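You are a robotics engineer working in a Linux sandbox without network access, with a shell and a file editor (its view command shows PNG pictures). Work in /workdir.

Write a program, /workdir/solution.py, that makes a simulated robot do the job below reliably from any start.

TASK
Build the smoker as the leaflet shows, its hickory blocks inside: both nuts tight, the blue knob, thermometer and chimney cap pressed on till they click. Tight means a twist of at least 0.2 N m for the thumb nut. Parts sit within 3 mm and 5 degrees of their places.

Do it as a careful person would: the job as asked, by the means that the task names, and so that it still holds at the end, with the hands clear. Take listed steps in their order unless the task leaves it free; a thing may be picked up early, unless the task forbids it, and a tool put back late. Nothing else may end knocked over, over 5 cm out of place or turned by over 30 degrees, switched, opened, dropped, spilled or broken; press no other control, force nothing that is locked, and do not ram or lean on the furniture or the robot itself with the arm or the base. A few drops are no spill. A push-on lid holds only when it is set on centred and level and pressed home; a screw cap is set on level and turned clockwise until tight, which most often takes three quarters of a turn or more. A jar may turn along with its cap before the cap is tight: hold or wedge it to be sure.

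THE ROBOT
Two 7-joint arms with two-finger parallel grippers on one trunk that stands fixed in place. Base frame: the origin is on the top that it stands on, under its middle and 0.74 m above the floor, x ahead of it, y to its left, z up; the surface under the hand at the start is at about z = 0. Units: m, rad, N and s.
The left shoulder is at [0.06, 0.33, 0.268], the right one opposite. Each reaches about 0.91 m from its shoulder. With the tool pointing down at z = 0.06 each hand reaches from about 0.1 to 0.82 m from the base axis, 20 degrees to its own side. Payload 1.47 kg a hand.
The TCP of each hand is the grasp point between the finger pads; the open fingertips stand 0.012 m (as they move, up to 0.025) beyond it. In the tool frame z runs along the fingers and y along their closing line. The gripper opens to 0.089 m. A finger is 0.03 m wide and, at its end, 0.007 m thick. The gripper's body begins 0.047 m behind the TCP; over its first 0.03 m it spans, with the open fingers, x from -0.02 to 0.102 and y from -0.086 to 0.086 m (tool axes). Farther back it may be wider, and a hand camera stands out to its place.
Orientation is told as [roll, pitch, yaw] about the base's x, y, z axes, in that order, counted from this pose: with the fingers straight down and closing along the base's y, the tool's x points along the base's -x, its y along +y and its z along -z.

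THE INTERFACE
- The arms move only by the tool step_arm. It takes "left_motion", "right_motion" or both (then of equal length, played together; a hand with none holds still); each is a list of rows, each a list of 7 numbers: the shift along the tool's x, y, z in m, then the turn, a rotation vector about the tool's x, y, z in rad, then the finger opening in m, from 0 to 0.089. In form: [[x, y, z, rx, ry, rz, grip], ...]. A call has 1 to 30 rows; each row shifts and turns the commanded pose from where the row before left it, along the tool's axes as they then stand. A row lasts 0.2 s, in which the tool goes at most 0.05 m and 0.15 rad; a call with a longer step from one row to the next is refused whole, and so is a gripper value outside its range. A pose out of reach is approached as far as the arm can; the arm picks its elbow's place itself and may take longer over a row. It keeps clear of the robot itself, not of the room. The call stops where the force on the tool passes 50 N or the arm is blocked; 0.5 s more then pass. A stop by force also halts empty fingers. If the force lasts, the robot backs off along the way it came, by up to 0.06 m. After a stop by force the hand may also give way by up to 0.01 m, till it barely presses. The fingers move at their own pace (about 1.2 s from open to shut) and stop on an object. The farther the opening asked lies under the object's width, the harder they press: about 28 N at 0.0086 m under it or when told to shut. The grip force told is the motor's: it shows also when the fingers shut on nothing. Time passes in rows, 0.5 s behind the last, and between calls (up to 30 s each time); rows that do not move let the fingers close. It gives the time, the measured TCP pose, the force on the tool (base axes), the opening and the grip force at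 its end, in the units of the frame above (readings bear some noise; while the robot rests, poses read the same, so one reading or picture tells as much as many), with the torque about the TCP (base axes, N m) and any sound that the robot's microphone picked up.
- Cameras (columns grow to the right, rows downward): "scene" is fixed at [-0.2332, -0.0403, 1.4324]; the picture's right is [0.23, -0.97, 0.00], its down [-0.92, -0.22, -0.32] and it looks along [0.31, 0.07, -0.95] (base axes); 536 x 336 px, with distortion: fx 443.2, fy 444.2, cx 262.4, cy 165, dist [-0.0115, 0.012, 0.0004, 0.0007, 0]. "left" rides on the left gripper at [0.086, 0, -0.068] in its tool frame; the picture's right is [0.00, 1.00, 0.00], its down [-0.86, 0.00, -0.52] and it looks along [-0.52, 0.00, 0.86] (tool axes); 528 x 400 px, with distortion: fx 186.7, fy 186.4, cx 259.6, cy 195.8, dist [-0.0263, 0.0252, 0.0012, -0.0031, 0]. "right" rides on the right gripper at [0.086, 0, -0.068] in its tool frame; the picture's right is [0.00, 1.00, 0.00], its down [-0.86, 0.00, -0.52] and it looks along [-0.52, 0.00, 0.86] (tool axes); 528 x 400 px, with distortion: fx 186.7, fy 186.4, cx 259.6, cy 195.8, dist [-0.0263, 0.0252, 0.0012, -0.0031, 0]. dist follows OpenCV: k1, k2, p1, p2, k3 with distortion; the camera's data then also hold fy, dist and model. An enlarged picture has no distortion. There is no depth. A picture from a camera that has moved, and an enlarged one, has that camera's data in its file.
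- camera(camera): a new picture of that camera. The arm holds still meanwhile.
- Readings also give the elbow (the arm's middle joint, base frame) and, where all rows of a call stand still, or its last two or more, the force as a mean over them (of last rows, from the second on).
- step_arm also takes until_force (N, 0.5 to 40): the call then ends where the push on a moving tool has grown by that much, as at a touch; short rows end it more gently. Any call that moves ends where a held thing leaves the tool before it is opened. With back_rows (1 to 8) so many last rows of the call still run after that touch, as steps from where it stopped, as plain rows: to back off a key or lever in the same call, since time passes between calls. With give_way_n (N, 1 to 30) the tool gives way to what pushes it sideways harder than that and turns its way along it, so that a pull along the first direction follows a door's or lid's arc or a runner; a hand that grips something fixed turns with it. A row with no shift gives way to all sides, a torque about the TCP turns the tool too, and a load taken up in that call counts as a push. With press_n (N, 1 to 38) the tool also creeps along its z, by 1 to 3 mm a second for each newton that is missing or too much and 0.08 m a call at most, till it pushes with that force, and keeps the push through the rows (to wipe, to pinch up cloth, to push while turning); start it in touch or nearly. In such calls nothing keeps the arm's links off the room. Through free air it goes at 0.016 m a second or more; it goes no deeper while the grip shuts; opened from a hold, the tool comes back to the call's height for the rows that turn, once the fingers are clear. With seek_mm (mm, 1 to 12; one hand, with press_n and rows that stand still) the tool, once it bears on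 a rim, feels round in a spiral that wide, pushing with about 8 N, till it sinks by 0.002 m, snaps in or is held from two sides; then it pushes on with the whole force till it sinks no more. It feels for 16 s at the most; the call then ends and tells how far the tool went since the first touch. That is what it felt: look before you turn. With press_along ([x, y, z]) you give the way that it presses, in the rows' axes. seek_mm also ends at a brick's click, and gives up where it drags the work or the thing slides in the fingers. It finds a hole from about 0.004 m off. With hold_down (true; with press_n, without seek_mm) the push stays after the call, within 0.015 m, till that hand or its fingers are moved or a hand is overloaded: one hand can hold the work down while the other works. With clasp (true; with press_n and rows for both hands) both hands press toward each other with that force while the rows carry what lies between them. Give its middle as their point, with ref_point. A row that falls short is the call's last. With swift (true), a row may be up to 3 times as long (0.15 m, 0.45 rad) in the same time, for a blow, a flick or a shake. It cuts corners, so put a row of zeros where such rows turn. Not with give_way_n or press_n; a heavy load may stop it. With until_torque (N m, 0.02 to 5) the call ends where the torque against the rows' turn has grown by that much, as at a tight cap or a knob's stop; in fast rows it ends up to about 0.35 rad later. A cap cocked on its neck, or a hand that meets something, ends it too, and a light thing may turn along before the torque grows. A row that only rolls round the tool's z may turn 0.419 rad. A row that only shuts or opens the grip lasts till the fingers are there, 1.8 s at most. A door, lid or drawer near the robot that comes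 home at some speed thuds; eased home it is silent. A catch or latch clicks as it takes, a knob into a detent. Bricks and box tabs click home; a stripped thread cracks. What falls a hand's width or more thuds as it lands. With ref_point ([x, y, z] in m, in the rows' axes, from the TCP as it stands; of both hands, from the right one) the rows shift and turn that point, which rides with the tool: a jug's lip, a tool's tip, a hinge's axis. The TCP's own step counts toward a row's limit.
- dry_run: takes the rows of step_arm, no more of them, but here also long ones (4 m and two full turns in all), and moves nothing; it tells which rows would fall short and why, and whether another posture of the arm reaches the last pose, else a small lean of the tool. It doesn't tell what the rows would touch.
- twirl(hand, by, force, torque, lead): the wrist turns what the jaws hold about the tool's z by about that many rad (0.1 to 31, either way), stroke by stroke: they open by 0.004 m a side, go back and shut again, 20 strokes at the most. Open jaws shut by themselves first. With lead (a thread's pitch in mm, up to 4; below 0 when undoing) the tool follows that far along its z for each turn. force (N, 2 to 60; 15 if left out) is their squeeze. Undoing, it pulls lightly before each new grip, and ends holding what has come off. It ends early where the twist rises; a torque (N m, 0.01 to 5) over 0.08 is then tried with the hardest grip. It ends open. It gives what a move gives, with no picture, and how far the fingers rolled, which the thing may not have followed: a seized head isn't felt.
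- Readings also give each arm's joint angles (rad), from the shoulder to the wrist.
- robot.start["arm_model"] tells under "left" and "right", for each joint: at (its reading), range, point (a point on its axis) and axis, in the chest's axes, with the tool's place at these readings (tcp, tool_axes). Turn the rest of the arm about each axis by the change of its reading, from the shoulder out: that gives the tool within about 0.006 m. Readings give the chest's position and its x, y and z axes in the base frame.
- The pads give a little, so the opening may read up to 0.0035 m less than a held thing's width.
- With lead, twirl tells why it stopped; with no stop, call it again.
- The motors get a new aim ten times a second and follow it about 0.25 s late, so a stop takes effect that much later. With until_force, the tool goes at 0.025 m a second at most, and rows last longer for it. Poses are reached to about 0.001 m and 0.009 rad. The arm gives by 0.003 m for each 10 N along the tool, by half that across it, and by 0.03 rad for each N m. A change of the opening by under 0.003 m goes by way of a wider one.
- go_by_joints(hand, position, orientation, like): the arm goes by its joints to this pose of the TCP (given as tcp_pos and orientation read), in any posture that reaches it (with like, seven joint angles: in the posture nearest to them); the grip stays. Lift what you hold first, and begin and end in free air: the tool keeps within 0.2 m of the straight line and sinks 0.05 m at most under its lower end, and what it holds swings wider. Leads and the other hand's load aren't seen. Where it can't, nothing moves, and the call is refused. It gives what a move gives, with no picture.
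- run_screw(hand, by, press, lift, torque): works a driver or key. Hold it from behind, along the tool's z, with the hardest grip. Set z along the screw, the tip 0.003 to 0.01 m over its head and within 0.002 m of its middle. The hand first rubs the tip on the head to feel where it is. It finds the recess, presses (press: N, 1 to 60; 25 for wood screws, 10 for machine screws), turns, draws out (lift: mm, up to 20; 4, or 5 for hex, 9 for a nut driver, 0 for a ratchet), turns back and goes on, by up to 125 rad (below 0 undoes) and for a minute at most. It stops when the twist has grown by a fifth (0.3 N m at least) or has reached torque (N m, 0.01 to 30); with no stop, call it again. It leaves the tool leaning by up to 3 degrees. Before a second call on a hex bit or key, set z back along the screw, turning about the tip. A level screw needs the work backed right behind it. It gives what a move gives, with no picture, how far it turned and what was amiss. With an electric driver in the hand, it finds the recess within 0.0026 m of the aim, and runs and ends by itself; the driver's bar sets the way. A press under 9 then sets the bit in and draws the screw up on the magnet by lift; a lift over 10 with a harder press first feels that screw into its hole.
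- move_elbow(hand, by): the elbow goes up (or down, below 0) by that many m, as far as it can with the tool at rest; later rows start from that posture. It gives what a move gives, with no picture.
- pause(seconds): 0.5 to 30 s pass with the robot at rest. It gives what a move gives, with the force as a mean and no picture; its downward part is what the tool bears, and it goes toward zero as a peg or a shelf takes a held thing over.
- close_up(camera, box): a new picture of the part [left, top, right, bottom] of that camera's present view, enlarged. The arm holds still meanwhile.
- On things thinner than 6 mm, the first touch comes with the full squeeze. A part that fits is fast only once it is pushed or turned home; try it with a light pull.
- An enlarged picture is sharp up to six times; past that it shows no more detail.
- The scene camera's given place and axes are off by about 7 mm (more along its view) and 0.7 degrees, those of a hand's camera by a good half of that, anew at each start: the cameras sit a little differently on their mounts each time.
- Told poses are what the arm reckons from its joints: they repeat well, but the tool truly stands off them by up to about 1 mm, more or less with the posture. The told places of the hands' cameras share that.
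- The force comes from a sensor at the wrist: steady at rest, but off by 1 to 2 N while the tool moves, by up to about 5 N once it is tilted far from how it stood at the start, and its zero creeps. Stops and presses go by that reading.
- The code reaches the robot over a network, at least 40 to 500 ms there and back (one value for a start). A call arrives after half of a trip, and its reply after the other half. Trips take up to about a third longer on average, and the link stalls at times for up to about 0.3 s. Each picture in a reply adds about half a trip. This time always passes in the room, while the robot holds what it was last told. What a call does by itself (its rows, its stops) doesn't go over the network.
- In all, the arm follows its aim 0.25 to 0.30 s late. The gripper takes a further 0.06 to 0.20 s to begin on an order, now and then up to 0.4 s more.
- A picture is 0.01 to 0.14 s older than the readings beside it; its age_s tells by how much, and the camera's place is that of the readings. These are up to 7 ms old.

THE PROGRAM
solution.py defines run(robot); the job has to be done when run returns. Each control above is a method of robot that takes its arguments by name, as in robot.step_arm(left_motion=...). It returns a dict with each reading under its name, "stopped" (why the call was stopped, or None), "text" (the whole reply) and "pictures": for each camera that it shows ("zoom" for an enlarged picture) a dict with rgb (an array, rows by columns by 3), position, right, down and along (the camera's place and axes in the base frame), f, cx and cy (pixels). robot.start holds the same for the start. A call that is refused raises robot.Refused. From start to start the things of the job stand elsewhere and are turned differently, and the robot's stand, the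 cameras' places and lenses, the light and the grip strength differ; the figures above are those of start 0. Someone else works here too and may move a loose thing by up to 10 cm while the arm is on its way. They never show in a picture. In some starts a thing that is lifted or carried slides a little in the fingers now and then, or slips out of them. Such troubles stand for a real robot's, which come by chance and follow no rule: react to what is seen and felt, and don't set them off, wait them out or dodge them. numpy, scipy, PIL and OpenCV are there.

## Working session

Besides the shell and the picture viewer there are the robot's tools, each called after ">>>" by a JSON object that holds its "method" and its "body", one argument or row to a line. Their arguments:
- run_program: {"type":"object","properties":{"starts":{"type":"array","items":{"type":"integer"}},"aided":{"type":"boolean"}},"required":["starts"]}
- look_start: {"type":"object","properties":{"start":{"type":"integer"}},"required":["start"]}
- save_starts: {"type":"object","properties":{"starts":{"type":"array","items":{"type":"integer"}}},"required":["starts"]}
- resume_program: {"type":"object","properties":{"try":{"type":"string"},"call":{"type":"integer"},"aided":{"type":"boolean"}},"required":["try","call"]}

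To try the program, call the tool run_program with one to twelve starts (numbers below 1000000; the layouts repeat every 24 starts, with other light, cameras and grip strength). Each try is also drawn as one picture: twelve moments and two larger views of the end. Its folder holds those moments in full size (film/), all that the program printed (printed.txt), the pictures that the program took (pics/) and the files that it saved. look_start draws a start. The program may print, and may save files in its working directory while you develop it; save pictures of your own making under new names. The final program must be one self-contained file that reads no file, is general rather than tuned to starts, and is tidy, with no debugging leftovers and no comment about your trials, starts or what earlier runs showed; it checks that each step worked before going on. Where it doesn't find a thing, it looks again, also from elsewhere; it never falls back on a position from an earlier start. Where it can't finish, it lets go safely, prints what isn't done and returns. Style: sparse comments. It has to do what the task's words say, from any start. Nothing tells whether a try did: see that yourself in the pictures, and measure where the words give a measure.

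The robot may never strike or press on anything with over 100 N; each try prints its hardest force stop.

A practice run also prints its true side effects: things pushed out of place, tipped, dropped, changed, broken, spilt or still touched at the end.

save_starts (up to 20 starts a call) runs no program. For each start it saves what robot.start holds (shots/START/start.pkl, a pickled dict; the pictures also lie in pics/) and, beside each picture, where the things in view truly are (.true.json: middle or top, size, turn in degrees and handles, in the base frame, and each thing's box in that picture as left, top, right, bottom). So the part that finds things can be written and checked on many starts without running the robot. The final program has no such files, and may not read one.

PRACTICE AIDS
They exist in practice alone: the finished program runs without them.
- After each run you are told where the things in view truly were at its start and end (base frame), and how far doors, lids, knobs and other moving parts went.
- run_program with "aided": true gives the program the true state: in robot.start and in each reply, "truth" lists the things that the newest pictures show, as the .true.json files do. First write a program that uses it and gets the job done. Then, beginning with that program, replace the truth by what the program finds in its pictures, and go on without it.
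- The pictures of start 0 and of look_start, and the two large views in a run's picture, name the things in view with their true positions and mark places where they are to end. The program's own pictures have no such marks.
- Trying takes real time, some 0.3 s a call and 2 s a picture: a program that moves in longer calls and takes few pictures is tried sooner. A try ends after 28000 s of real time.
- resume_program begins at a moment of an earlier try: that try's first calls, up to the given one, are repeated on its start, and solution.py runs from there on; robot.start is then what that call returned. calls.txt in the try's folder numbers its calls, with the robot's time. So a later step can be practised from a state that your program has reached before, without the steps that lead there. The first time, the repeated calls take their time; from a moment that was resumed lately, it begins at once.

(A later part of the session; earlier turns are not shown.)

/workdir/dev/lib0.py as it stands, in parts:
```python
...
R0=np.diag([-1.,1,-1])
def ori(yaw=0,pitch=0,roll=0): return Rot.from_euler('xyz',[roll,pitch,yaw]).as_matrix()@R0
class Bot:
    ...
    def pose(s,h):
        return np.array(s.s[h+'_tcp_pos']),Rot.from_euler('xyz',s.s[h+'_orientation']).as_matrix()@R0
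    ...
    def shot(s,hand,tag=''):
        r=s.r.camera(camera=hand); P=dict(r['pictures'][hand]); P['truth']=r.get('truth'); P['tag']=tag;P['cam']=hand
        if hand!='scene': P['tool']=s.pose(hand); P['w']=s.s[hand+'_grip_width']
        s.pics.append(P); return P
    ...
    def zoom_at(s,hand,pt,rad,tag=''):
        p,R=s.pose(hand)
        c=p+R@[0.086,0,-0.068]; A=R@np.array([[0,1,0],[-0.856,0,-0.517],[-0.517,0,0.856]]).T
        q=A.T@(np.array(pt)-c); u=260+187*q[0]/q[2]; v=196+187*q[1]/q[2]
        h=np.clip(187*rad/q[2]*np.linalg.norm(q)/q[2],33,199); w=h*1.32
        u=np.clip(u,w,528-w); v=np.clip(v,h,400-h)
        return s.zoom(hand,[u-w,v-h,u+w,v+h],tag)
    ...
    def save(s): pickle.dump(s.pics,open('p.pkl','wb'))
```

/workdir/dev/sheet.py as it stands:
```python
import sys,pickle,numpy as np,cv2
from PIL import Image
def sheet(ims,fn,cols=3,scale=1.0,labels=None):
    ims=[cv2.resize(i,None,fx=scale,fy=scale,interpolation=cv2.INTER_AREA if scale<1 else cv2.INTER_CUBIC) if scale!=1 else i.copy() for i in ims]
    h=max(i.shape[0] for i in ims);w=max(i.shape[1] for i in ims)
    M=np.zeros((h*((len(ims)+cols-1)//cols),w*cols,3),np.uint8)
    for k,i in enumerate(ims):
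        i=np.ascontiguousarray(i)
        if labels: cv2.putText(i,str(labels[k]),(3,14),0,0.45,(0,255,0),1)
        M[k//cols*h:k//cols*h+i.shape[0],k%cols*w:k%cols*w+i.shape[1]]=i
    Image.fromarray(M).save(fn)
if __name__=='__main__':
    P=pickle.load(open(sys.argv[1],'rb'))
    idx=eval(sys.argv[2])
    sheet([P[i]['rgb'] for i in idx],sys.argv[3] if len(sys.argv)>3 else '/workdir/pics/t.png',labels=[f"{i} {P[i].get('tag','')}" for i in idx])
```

View /workdir/pics/t.png

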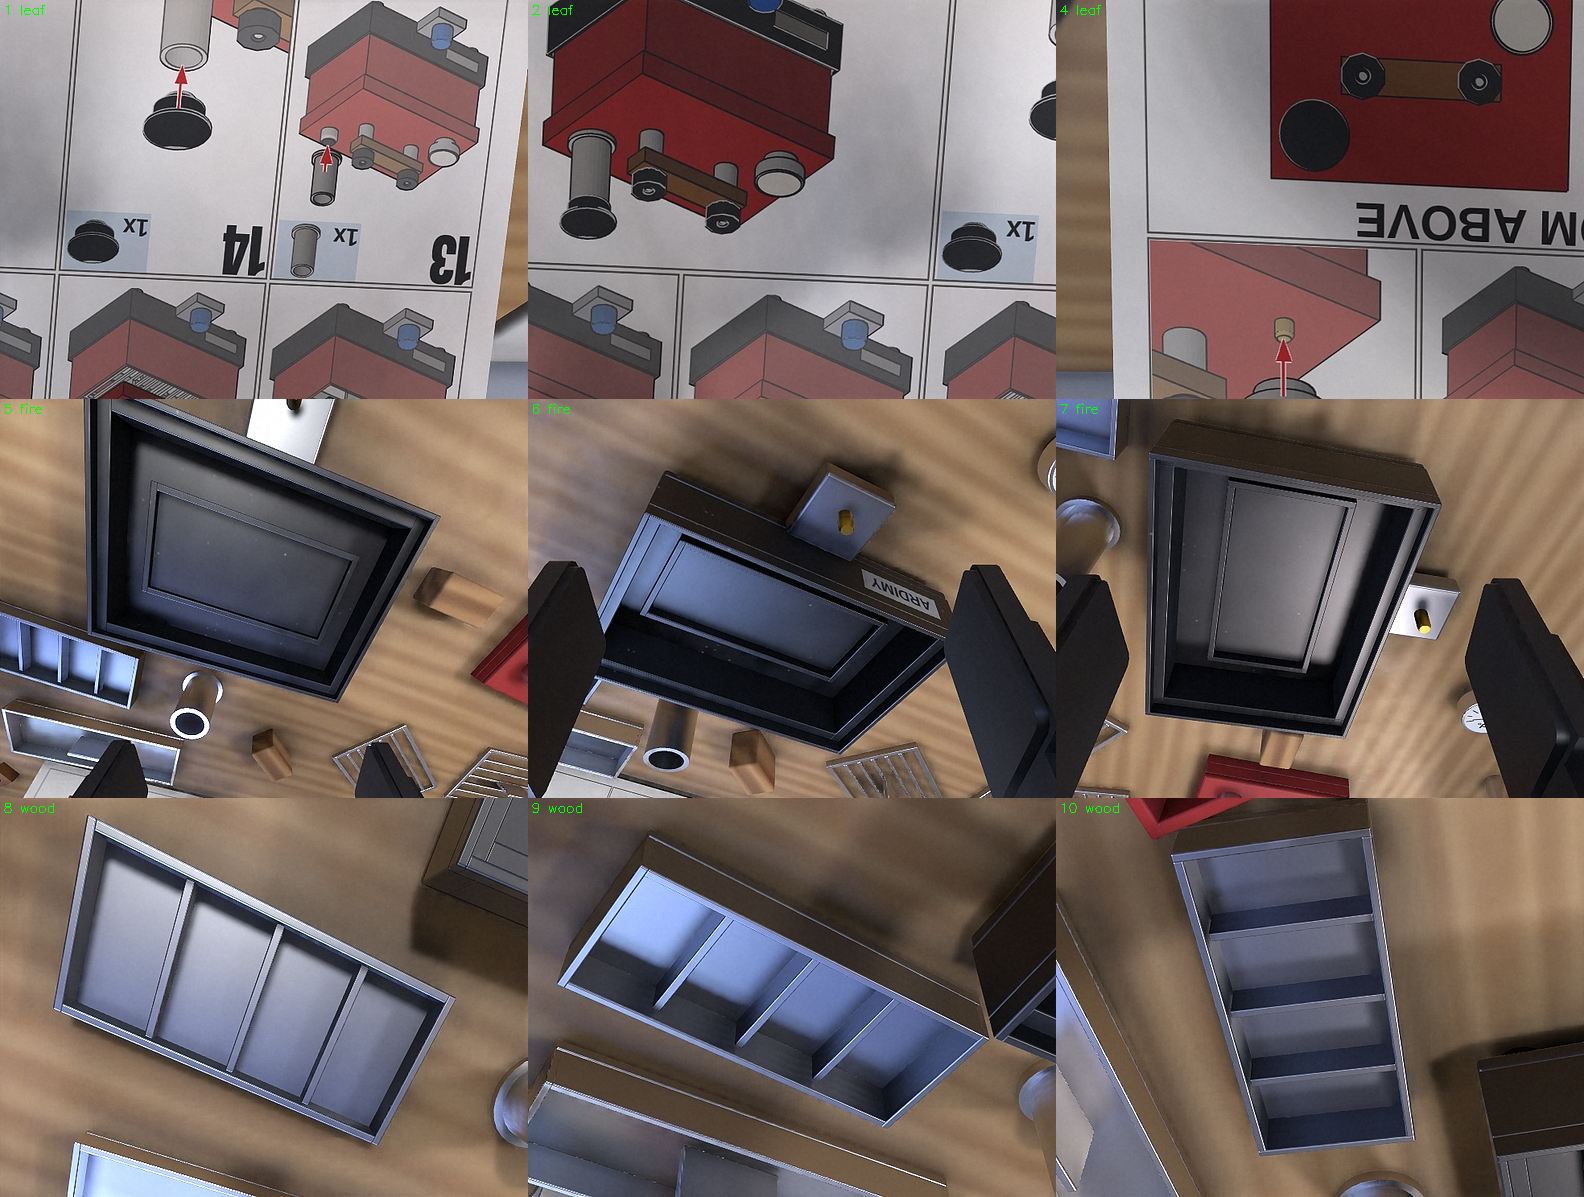

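View /workdir/pics/t2.png

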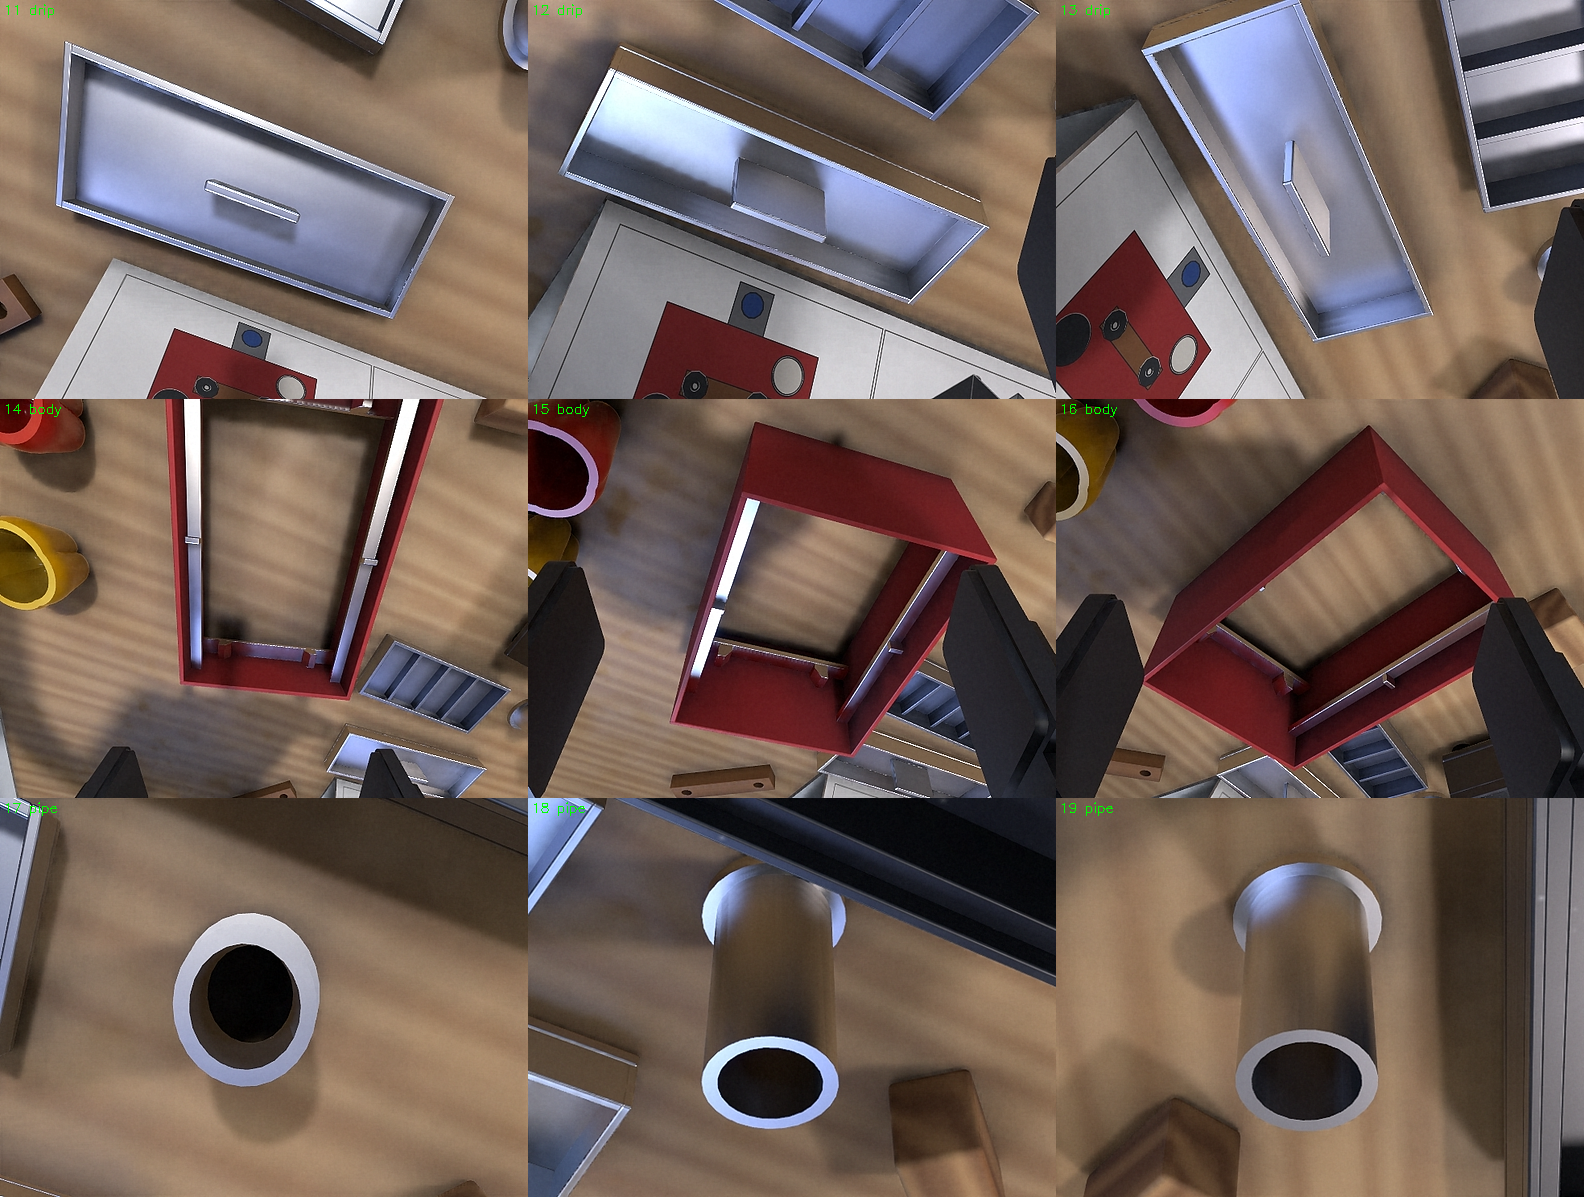

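```bash
cd /workdir && cat >> dev/lib0.py <<'E'

class Kin:
    def __init__(s,m,chest):
        s.at=np.array(m['at']); s.pt=np.array(m['point'])+chest; s.ax=np.array(m['axis']); s.ax/=np.linalg.norm(s.ax,axis=1)[:,None]
        s.rng=np.array(m['range']); s.T=np.eye(4); s.T[:3,:3]=Rot.from_matrix(np.array(m['tool_axes']).T).as_matrix(); s.T[:3,3]=np.array(m['tcp'])+chest
    def fk(s,q):
        T=np.eye(4)
        for a,p,d in zip(s.ax,s.pt,np.array(q)-s.at):
            M=np.eye(4); M[:3,:3]=Rot.from_rotvec(a*d).as_matrix(); M[:3,3]=p-M[:3,:3]@p; T=T@M
        return T@s.T
    def ik(s,p,R):
        from scipy.optimize import least_squares
        sg=s.ax[0][2]
        az=np.arctan2(p[1]-s.pt[0][1],p[0]-s.pt[0][0]); yaw=np.arctan2(R[1,0],R[0,0])
        q=np.array([sg*az,0,0,2,0,1.2,((sg*(az-yaw))+np.pi)%(2*np.pi)-np.pi])
        def f(q):
            T=s.fk(q); return np.r_[T[:3,3]-p,0.3*Rot.from_matrix(T[:3,:3]@R.T).as_rotvec(),0.1*q[2]]
        r=least_squares(f,q); return r.x,np.abs(r.fun).max()
def travel(b,hand,p,R):
    k=Kin(b.r.start['arm_model'][hand],np.array([0,0,0.268]))
    q,e=k.ik(np.array(p),R)
    t=time.time()
    try:
        b.s=b.r.go_by_joints(hand=hand,position=[float(x) for x in p],orientation=[float(x) for x in Rot.from_matrix(R@R0).as_euler('xyz')],like=[float(x) for x in q])
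    except b.r.Refused as ex:
        print('REFUSED',hand,p,np.round(q,2),ex); return False
    p1,R1=b.pose(hand)
    print(hand,'travel t',b.s['time_s'],'real %.1f'%(time.time()-t),b.s['stopped'],'err',np.round((p1-p)*1000,2),np.round(Rot.from_matrix(R1@R.T).as_rotvec(),4),np.round(q,2),b.s[hand+'_joint angles'])
    return True
def view2(b,hand,pt,rad,yaw,dist,ang,tag='',pitch=0):
    R=ori(yaw,pitch); d=np.array([np.cos(yaw)*np.sin(ang),np.sin(yaw)*np.sin(ang),-np.cos(ang)])
    p=np.array(pt)-d*dist-R@[0.086,0,-0.068]
    if travel(b,hand,p,R): return b.zoom_at(hand,pt,rad,tag)
E
cat > t.py <<'E'
import sys; sys.path.insert(0,'/workdir/dev')
from lib0 import *
d=pickle.load(open('shots/0/start.pkl','rb'))
for h in('left','right'):
    k=Kin(d['arm_model'][h],np.array([0,0,0.268]))
    print(h,np.round(k.fk(np.zeros(7)),3))
    for r in (0.12,0.15,0.18,0.2,0.25,0.3,0.5,0.65,0.7,0.72,0.74):
        for z in (0.02,0.15,0.3):
            q,e=k.ik(k.pt[0]*[1,1,0]+[r,0,z],ori(2.0)); print(r,z,np.round(q,2),round(e,4),end=' | ') if h=='left' else 0
        if h=='left': print()
P=d['pictures']['scene']
for n,(u,v,z) in dict(thermo=(723,570,.02),cap=(938,610,.03),knob=(1015,679,.02),sp=(611,597,.02),pole=(785,785,0)).items():
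    r=P['along']+P['right']*((u+.5)/3-.5-P['cx'])/P['f']+P['down']*((v+.5)/3-.5-P['cy'])/P['fy']
    print(n,P['position']+r*(z-P['position'][2])/r[2])
E
python3 t.py
```

```text
left [[-1.    -0.    -0.    -0.041]
 [ 0.    -1.    -0.     0.33 ]
 [-0.    -0.     1.     1.15 ]
 [ 0.     0.     0.     1.   ]]
0.12 0.02 [-0.   -1.75  0.    3.54 -0.    1.36 -1.14] 0.0055 | 0.12 0.15 [-0.   -1.62 -0.    3.15 -0.    1.61 -1.14] 0.0 | 0.12 0.3 [-0.   -1.32  0.    2.66 -0.    1.81 -1.14] 0.0 | 
0.15 0.02 [-0.   -0.88 -0.    3.38 -0.    0.64 -1.14] 0.0 | 0.15 0.15 [-0.   -1.37 -0.    3.11 -0.    1.4  -1.14] 0.0 | 0.15 0.3 [-0.   -1.2  -0.    2.63 -0.    1.71 -1.14] 0.0 | 
0.18 0.02 [-0.   -0.56 -0.    3.26 -0.    0.44 -1.14] 0.0 | 0.18 0.15 [-0.   -1.14  0.    3.05 -0.    1.23 -1.14] 0.0 | 0.18 0.3 [-0.   -1.08  0.    2.6  -0.    1.62 -1.14] 0.0 | 
0.2 0.02 [-0.   -0.43 -0.    3.19 -0.    0.38 -1.14] 0.0 | 0.2 0.15 [-0.   -1.01  0.    3.01 -0.    1.14 -1.14] 0.0 | 0.2 0.3 [-0.   -1.    0.    2.58 -0.    1.57 -1.14] 0.0 | 
0.25 0.02 [-0.   -0.21 -0.    3.02 -0.    0.33 -1.14] 0.0 | 0.25 0.15 [-0.   -0.72 -0.    2.88 -0.    0.98 -1.14] 0.0 | 0.25 0.3 [-0.   -0.81 -0.    2.49 -0.    1.46 -1.14] 0.0 | 
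0.3 0.02 [-0.   -0.06  0.    2.85 -0.    0.34 -1.14] 0.0 | 0.3 0.15 [-0.   -0.49 -0.    2.74 -0.    0.89 -1.14] 0.0 | 0.3 0.3 [-0.   -0.62  0.    2.38 -0.    1.38 -1.14] 0.0 | 
0.5 0.02 [-0.    0.44 -0.    2.12 -0.    0.58 -1.14] 0.0 | 0.5 0.15 [-0.    0.19 -0.    2.04 -0.    0.91 -1.14] 0.0 | 0.5 0.3 [-0.    0.07  0.    1.75 -0.    1.32 -1.14] 0.0 | 
0.65 0.02 [-0.    0.87  0.    1.37  0.    0.9  -1.14] 0.0 | 0.65 0.15 [-0.    0.7  -0.    1.27  0.    1.17 -1.14] 0.0 | 0.65 0.3 [-0.    0.74  0.    0.76  0.    1.63 -1.14] 0.0 | 
0.7 0.02 [-0.    1.09 -0.    0.96  0.    1.09 -1.14] 0.0 | 0.7 0.15 [-0.    0.98 -0.    0.78  0.    1.38 -1.14] 0.0 | 0.7 0.3 [-0.    0.97  0.    0.4   0.    1.71 -1.14] 0.0183 | 
0.72 0.02 [-0.    1.26  0.    0.64  0.    1.24 -1.14] 0.0 | 0.72 0.15 [-0.    1.2   0.    0.4   0.    1.53 -1.14] 0.0046 | 0.72 0.3 [-0.    0.98  0.    0.4   0.    1.67 -1.14] 0.028 | 
0.74 0.02 [-0.    1.4   0.    0.4   0.    1.32 -1.14] 0.0092 | 0.74 0.15 [-0.    1.2   0.    0.4   0.    1.49 -1.14] 0.0157 | 0.74 0.3 [-0.    0.99  0.    0.4   0.    1.63 -1.14] 0.0378 | 
right [[-1.     0.    -0.    -0.041]
 [-0.    -1.     0.    -0.33 ]
 [-0.     0.     1.     1.15 ]
 [ 0.     0.     0.     1.   ]]
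thermo [0.13259913 0.12061834 0.02      ]
cap [ 0.14051484 -0.11795819  0.03      ]
knob [ 0.08799788 -0.21366705  0.02      ]
sp [0.07463872 0.23223363 0.02      ]
pole [-0.07533886  0.00081604  0.        ]
```

```bash
cd /workdir && cat > solution.py <<'E'
import sys; sys.path.insert(0,'/workdir/dev')
from lib0 import *
def run(robot):
    b=Bot(robot)
    t=time.time()
    travel(b,'right',[0.25,-0.55,0.33],ori(0.5))
    things=dict(lid=([0.282,0.332,0.02],0.14,0.26),grate=([0.463,0.228,0.01],0.07,0.2),nut=([0.544,0.339,0.008],0.02,0.13),block=([0.281,0.172,0.014],0.03,0.17),fire=([0.288,0.025,0.03],0.14,0.26))
    for n,(p,rad,d0) in things.items():
        for yaw,d,a in ((1.2,d0,0.15),(2.6,d0*1.45,0.8),(4.3,d0*1.45,0.8)):
            view2(b,'left',p,rad,yaw,d,a,n)
            if n=='lid':
                for y in (0.28,0.385): b.zoom_at('left',[0.282,y,0.03],0.06,n)
            if n=='fire':
                b.zoom_at('left',[0.23,0.025,0.02],0.03,n)
                b.zoom_at('left',[0.34,0.09,0.03],0.03,n)
                b.zoom_at('left',[0.27,-0.04,0.03],0.03,n)
                b.shot('left','full')
    travel(b,'left',[0.25,0.55,0.33],ori(-0.5))
    things=dict(thermo=([0.14,0.12,0.012],0.03,0.15),cap=([0.145,-0.12,0.015],0.03,0.15),knob=([0.093,-0.215,0.01],0.03,0.2),spacer=([0.063,0.15,0.01],0.02,0.15))
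    for n,(p,rad,d0) in things.items():
        if n=='knob': continue
        for yaw,d,a in ((2.4,d0,0.15),(3.0,d0*1.7,0.98),(3.7,d0*1.45,0.8)):
            view2(b,'right',p,rad,yaw,d,a,n)
    for yaw,d,a in ((3.1,0.24,0.98),(4.2,0.2,0.7)):
        view2(b,'right',things['knob'][0],0.03,yaw,d,a,'knob')
    for yaw in (1.3,2.6,4.3,5.6):
        view2(b,'right',[0.288,0.025,0.03],0.14,yaw,0.3,0.5,'fire'); b.shot('right','full')
    for yaw in (0.6,1.7,3.3,4.9):
        view2(b,'right',[0.355,-0.289,0.04],0.13,yaw,0.28,0.5,'body')
        b.zoom_at('right',[0.355+0.07*np.cos(yaw),-0.289+0.05*np.sin(yaw),0.045],0.05,'body')
    travel(b,'right',[0.45,0.05,0.25],ori(1.2))
    for g in (0.089,0.06,0.04,0.02,0.0):
        b.s=robot.step_arm(right_motion=[[0]*6+[g]]); print(b.s['time_s'],b.s['right_grip_width'],b.s['right_grip_force'])
        b.shot('right','w%.3f'%g)
    rng=np.random.default_rng(0)
    for last in (0.002,0.003,0.005):
        for k in range(3):
            p=np.array([0.4,-0.1,0.25])+rng.uniform(-0.05,0.05,3); R=ori(rng.uniform(1,2))
            travel(b,'right',p+[0,0,0.04+last],R)
            b.s=robot.step_arm(right_motion=[[0,0,0.04,0,0,0,0],[0,0,last,0,0,0,0]])
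            p1,R1=b.pose('right'); print('   last',last,np.round((p1-p)*1000,2),np.round(Rot.from_matrix(R1@R.T).as_rotvec(),4))
    b.save(); print(time.time()-t)
E
```

```text
(no output)
```

>>> {"method": "run_program", "body": {
  "starts": [0],
  "aided": true
}}

```text
start 0: the program ran to its end; ended at 166 s after 120 calls; force stops 0; side effects: none; picture: runs/007_start0/film.png
truly, at the start (base frame, m): smoker firebox middle [0.288, 0.025, 0.024], turned -90.0 degrees; wood pan middle [0.419, -0.105, 0.009], turned -94.0 degrees; hickory block middle [0.281, 0.172, 0.014], turned 176.0 degrees; hickory block middle [0.24, -0.163, 0.014], turned -173.0 degrees; hickory block middle [0.086, -0.135, 0.014], turned 155.0 degrees; hickory block middle [0.468, 0.096, 0.014], turned -44.0 degrees; smoker body middle [0.355, -0.289, 0.035], turned 12.0 degrees; drip pan middle [0.513, -0.075, 0.015], turned -90.0 degrees; half grate middle [0.437, 0.366, 0.012], turned -178.0 degrees; half grate middle [0.463, 0.228, 0.012], turned -38.0 degrees; smoker lid middle [0.282, 0.332, 0.033], turned -97.0 degrees; handle spacer middle [0.083, 0.226, 0.01], turned 60.0 degrees; wooden handle bar middle [0.623, -0.21, 0.006], turned 131.0 degrees; chimney pipe middle [0.419, 0.013, 0.028], turned -25.0 degrees; thumb nut middle [0.544, 0.339, 0.008], turned -179.0 degrees; thumb nut middle [0.556, 0.398, 0.008], turned -68.0 degrees
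truly, at the end (base frame, m): smoker firebox middle [0.288, 0.025, 0.024], turned -90.0 degrees; wood pan middle [0.419, -0.105, 0.009], turned -94.0 degrees; hickory block middle [0.281, 0.172, 0.014], turned 176.0 degrees; hickory block middle [0.24, -0.163, 0.014], turned -173.0 degrees; hickory block middle [0.086, -0.135, 0.014], turned 155.0 degrees; hickory block middle [0.468, 0.096, 0.014], turned -44.0 degrees; smoker body middle [0.355, -0.289, 0.035], turned 12.0 degrees; drip pan middle [0.513, -0.075, 0.015], turned -90.0 degrees; half grate middle [0.437, 0.366, 0.012], turned -178.0 degrees; half grate middle [0.463, 0.228, 0.012], turned -38.0 degrees; smoker lid middle [0.282, 0.332, 0.033], turned -97.0 degrees; handle spacer middle [0.083, 0.226, 0.01], turned 60.0 degrees; handle spacer middle [0.063, 0.15, 0.01], turned 124.0 degrees; wooden handle bar middle [0.623, -0.21, 0.006], turned 131.0 degrees; chimney pipe middle [0.419, 0.013, 0.028], turned -25.0 degrees; thumb nut middle [0.544, 0.339, 0.008], turned -179.0 degrees
    2.6  -0.    1.13 -1.46] [0.312, -0.593, -0.01, 2.606, -0.009, 1.126, -1.457]
right travel t 129.5 real 3.4 None err [-0.4  0.3  0. ] [ 0.     0.    -0.002] [ 0.77  0.24 -0.    1.68 -0.    1.22  2.71] [0.78, 0.237, -0.007, 1.681, 0.002, 1.222, 2.716]
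130.5 0.0888 0.1
132.6 0.06 0.1
134.5 0.04 0.0
136.4 0.0199 0.0
138.3 0.0 22.9
right travel t 140.4 real 1.3 None err [-0.4  -0.88 -0.5 ] [ 0.0028  0.0006 -0.0005] [ 0.53 -0.21 -0.    2.21 -0.    1.14  2.65] [0.506, -0.213, 0.019, 2.215, 0.007, 1.138, 2.648]
   last 0.002 [ 0.1   0.02 -0.1 ] [-0.0017  0.0011  0.0015]
right travel t 143.4 real 1.2 None err [0.17 0.22 0.44] [0.0015 0.0033 0.0005] [ 0.63 -0.07  0.    1.9  -0.    1.31  2.04] [0.572, -0.065, 0.056, 1.897, 0.007, 1.311, 2.037]
   last 0.002 [ 0.17  0.42 -0.26] [ 0.0014  0.0043 -0.0035]
right travel t 146.6 real 2.0 None err [-0.16 -0.21  0.31] [ 0.004  -0.0049 -0.0037] [ 0.67 -0.13 -0.    1.91 -0.    1.36  2.81] [0.546, -0.141, 0.117, 1.92, 0.016, 1.358, 2.801]
   last 0.002 [-0.46 -0.21 -0.69] [ 0.0011 -0.0019 -0.0027]
right travel t 149.3 real 1.3 None err [-0.24 -0.76  0.33] [0.0038 0.0038 0.0013] [ 0.45 -0.21  0.    2.01 -0.    1.34  2.42] [0.454, -0.208, -0.003, 2.007, 0.003, 1.344, 2.416]
   last 0.003 [-0.04 -0.16  0.43] [-0.0011  0.0026 -0.0007]
right travel t 152.6 real 1.5 None err [ 0.08 -0.55 -0.27] [ 0.0023  0.0017 -0.0037] [ 0.56 -0.11 -0.    2.04 -0.    1.22  2.28] [0.501, -0.113, 0.049, 2.037, 0.009, 1.22, 2.271]
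   last 0.003 [-0.22 -0.05  0.23] [ 0.0003  0.002  -0.0037]
right travel t 156.1 real 1.2 None err [-0.83 -0.23 -0.46] [ 0.0005 -0.006   0.0028] [ 0.58 -0.44 -0.    2.23 -0.    1.35  2.08] [0.52, -0.445, 0.052, 2.234, 0.019, 1.347, 2.054]
   last 0.003 [-0.53 -0.33 -0.16] [-0.0018 -0.0021  0.0008]
right travel t 158.8 real 1.1 None err [ 0.46  0.23 -0.82] [ 0.0012 -0.0028  0.0022] [ 0.56 -0.22 -0.    1.94 -0.    1.42  1.72] [0.538, -0.22, 0.017, 1.941, 0.003, 1.417, 1.712]
   last 0.005 [-0.34  0.33 -0.32] [-0.0008  0.0018 -0.0018]
right travel t 161.9 real 1.2 None err [-0.15 -0.15 -0.34] [ 0.      0.     -0.0029] [ 0.6  -0.15  0.    1.96 -0.    1.33  2.35] [0.487, -0.155, 0.103, 1.962, 0.016, 1.333, 2.342]
   last 0.005 [-0.35  0.05  0.26] [ 0.      0.     -0.0019]
right travel t 164.3 real 0.9 None err [-0.11 -0.55 -0.14] [-0.0024 -0.0014  0.0038] [ 0.69 -0.28 -0.    2.13 -0.    1.29  2.52] [0.614, -0.286, 0.068, 2.136, 0.019, 1.292, 2.505]
   last 0.005 [-0.71  0.05 -0.24] [-0.0014  0.0024  0.0038]
186.39813876152039
```

```bash
cd /workdir && grep REFUSED runs/007_start0/printed.txt | cut -c1-400; head -5 runs/007_start0/printed.txt; python3 -c "
import pickle
P=pickle.load(open('runs/007_start0/p.pkl','rb'))
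print([(i,p['tag']) for i,p in enumerate(P)])
print(set(t['name'] for p in P for t in p['truth']))
"; python3 dev/sheet.py runs/007_start0/p.pkl "[0,3,4,5,9,10,11,12,13]" pics/t.png
```

```text
REFUSED right [0.09311335 0.16294884 0.09231566] [ 1.5   0.27 -0.    2.12 -0.    0.75  2.25] it found no way there; nothing moved
REFUSED right [0.01611335 0.19294884 0.09031566] [ 1.65  0.36 -0.    2.   -0.    0.79  2.4 ] it found no way there; nothing moved
REFUSED right [0.12238816 0.18710175 0.09353371] [ 1.45  0.34 -0.    2.01 -0.    0.79  0.89] it found no way there; nothing moved
REFUSED right [ 0.20622136 -0.21971189  0.07568541] [ 0.65 -0.93 -0.    3.21 -0.    0.87  0.69] it found no way there; nothing moved
REFUSED right [ 0.11400451 -0.17765861  0.09496844] [ 1.23 -1.22  0.    3.23 -0.    1.13  0.17] it found no way there; nothing moved
right travel t 5.5 real 3.9 None err [-0.4  0.  -0.3] [-0.001   0.0018 -0.001 ] [-0.86 -0.64  0.    2.31 -0.    1.47  1.78] [-0.857, -0.644, 0.0, 2.314, -0.002, 1.47, 1.784]
left travel t 12.1 real 6.6 None err [-0.28  0.06 -0.08] [ 0.0037 -0.0014  0.001 ] [-0.19 -0.83 -0.    2.76 -0.    1.21 -2.13] [-0.154, -0.831, -0.028, 2.763, -0.026, 1.208, -2.105]
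left travel t 16.5 real 2.3 None err [-0.25 -0.62 -0.66] [-0.0017  0.001  -0.001 ] [ 0.24 -0.25 -0.    2.34 -0.    1.05 -0.3 ] [0.216, -0.246, 0.023, 2.339, 0.009, 1.049, -0.309]
left travel t 20.8 real 2.2 None err [0.08 0.02 0.04] [ 0.0011 -0.0049 -0.0008] [-0.52 -0.42 -0.    2.49 -0.    1.07  0.63] [-0.51, -0.426, -0.012, 2.494, -0.005, 1.07, 0.637]
left travel t 26.8 real 3.2 None err [ 0.57  0.1  -0.15] [ 0.0026  0.0011 -0.001 ] [ 0.12 -0.02  0.    2.34 -0.    0.82 -1.82] [0.084, -0.019, 0.033, 2.337, -0.002, 0.826, -1.824]
[(0, 'lid'), (1, 'lid'), (2, 'lid'), (3, 'lid'), (4, 'lid'), (5, 'lid'), (6, 'lid'), (7, 'lid'), (8, 'lid'), (9, 'grate'), (10, 'grate'), (11, 'grate'), (12, 'nut'), (13, 'nut'), (14, 'nut'), (15, 'block'), (16, 'block'), (17, 'block'), (18, 'fire'), (19, 'fire'), (20, 'fire'), (21, 'fire'), (22, 'full'), (23, 'fire'), (24, 'fire'), (25, 'fire'), (26, 'fire'), (27, 'full'), (28, 'fire'), (29, 'fire'), (30, 'fire'), (31, 'fire'), (32, 'full'), (33, 'thermo'), (34, 'thermo'), (35, 'cap'), (36, 'cap'), (37, 'cap'), (38, 'spacer'), (39, 'fire'), (40, 'full'), (41, 'fire'), (42, 'full'), (43, 'fire'), (44, 'full'), (45, 'fire'), (46, 'full'), (47, 'body'), (48, 'body'), (49, 'body'), (50, 'body'), (51, 'body'), (52, 'body'), (53, 'body'), (54, 'body'), (55, 'w0.089'), (56, 'w0.060'), (57, 'w0.040'), (58, 'w0.020'), (59, 'w0.000')]
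{'wood pan', 'handle spacer', 'smoker body', 'hickory block', 'smoker firebox', 'half grate', 'chimney pipe', 'drip pan', 'smoker lid', 'wooden handle bar', 'thumb nut'}
```

View /workdir/pics/t.png

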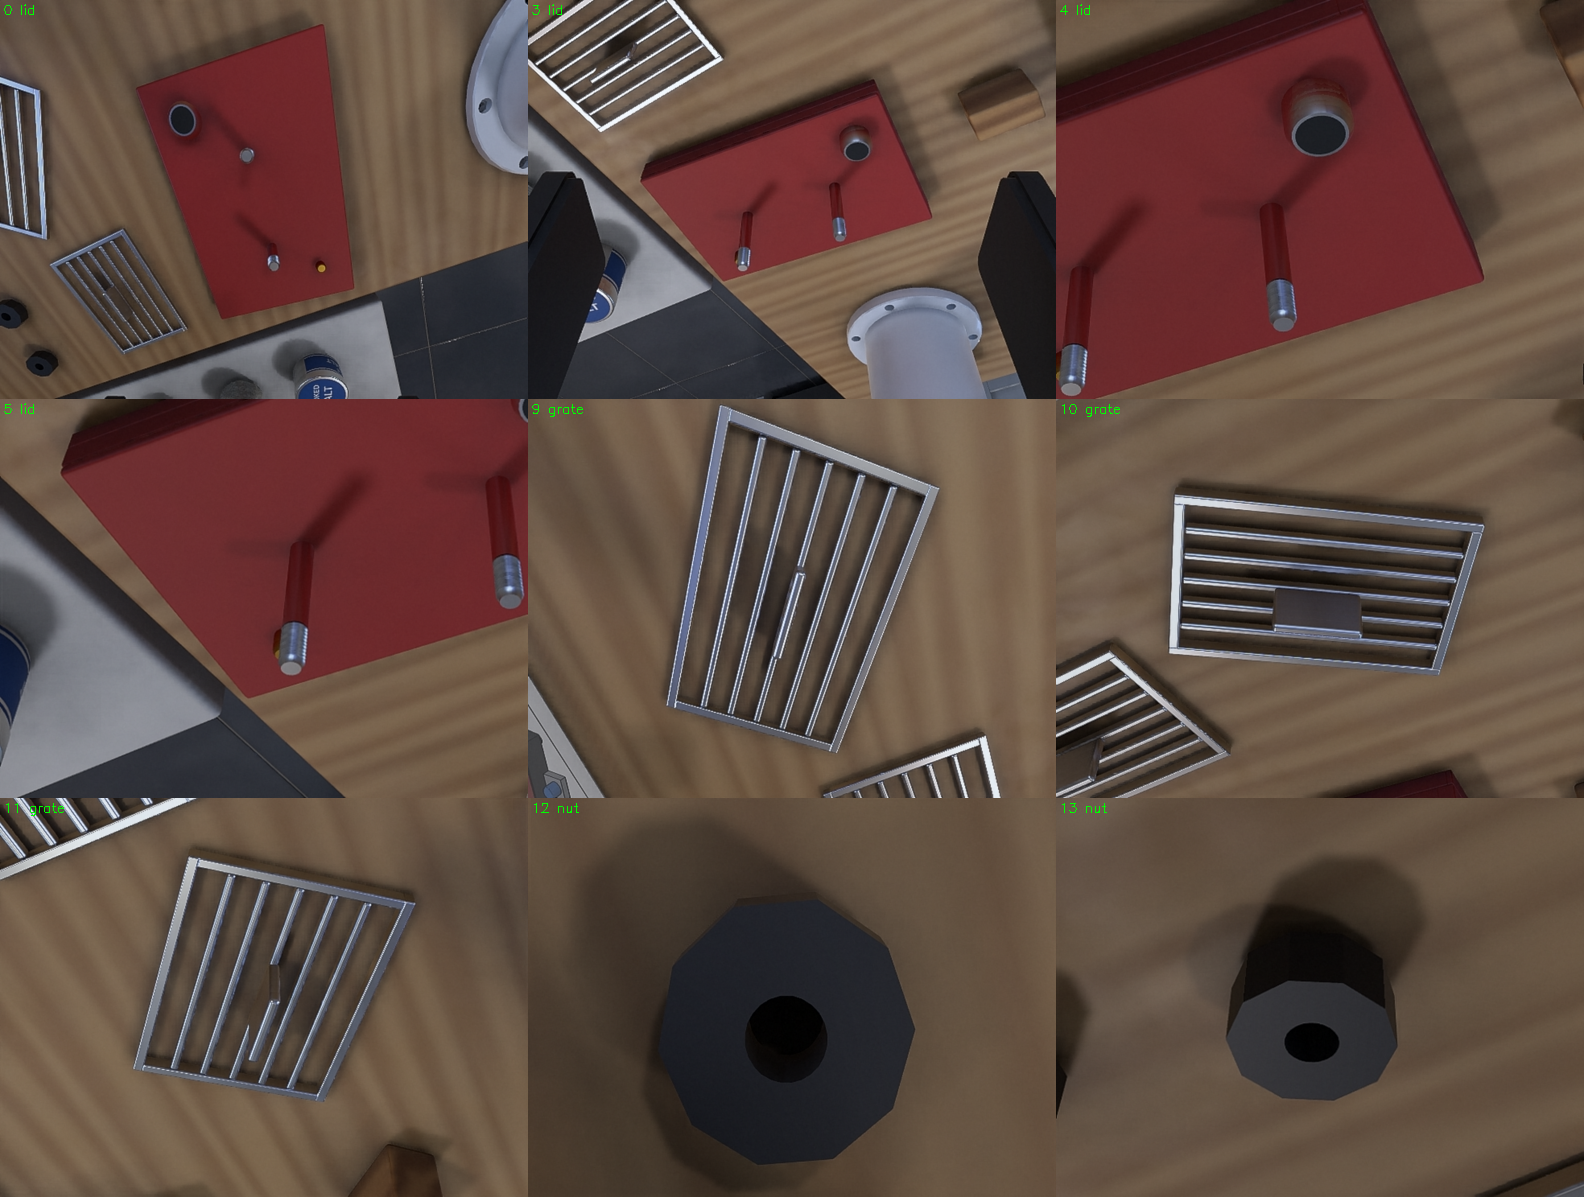

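```bash
cd /workdir && python3 dev/sheet.py runs/007_start0/p.pkl "[16,29,33,34,36,38,48,55,58]" pics/t.png
```

```text
(no output)
```

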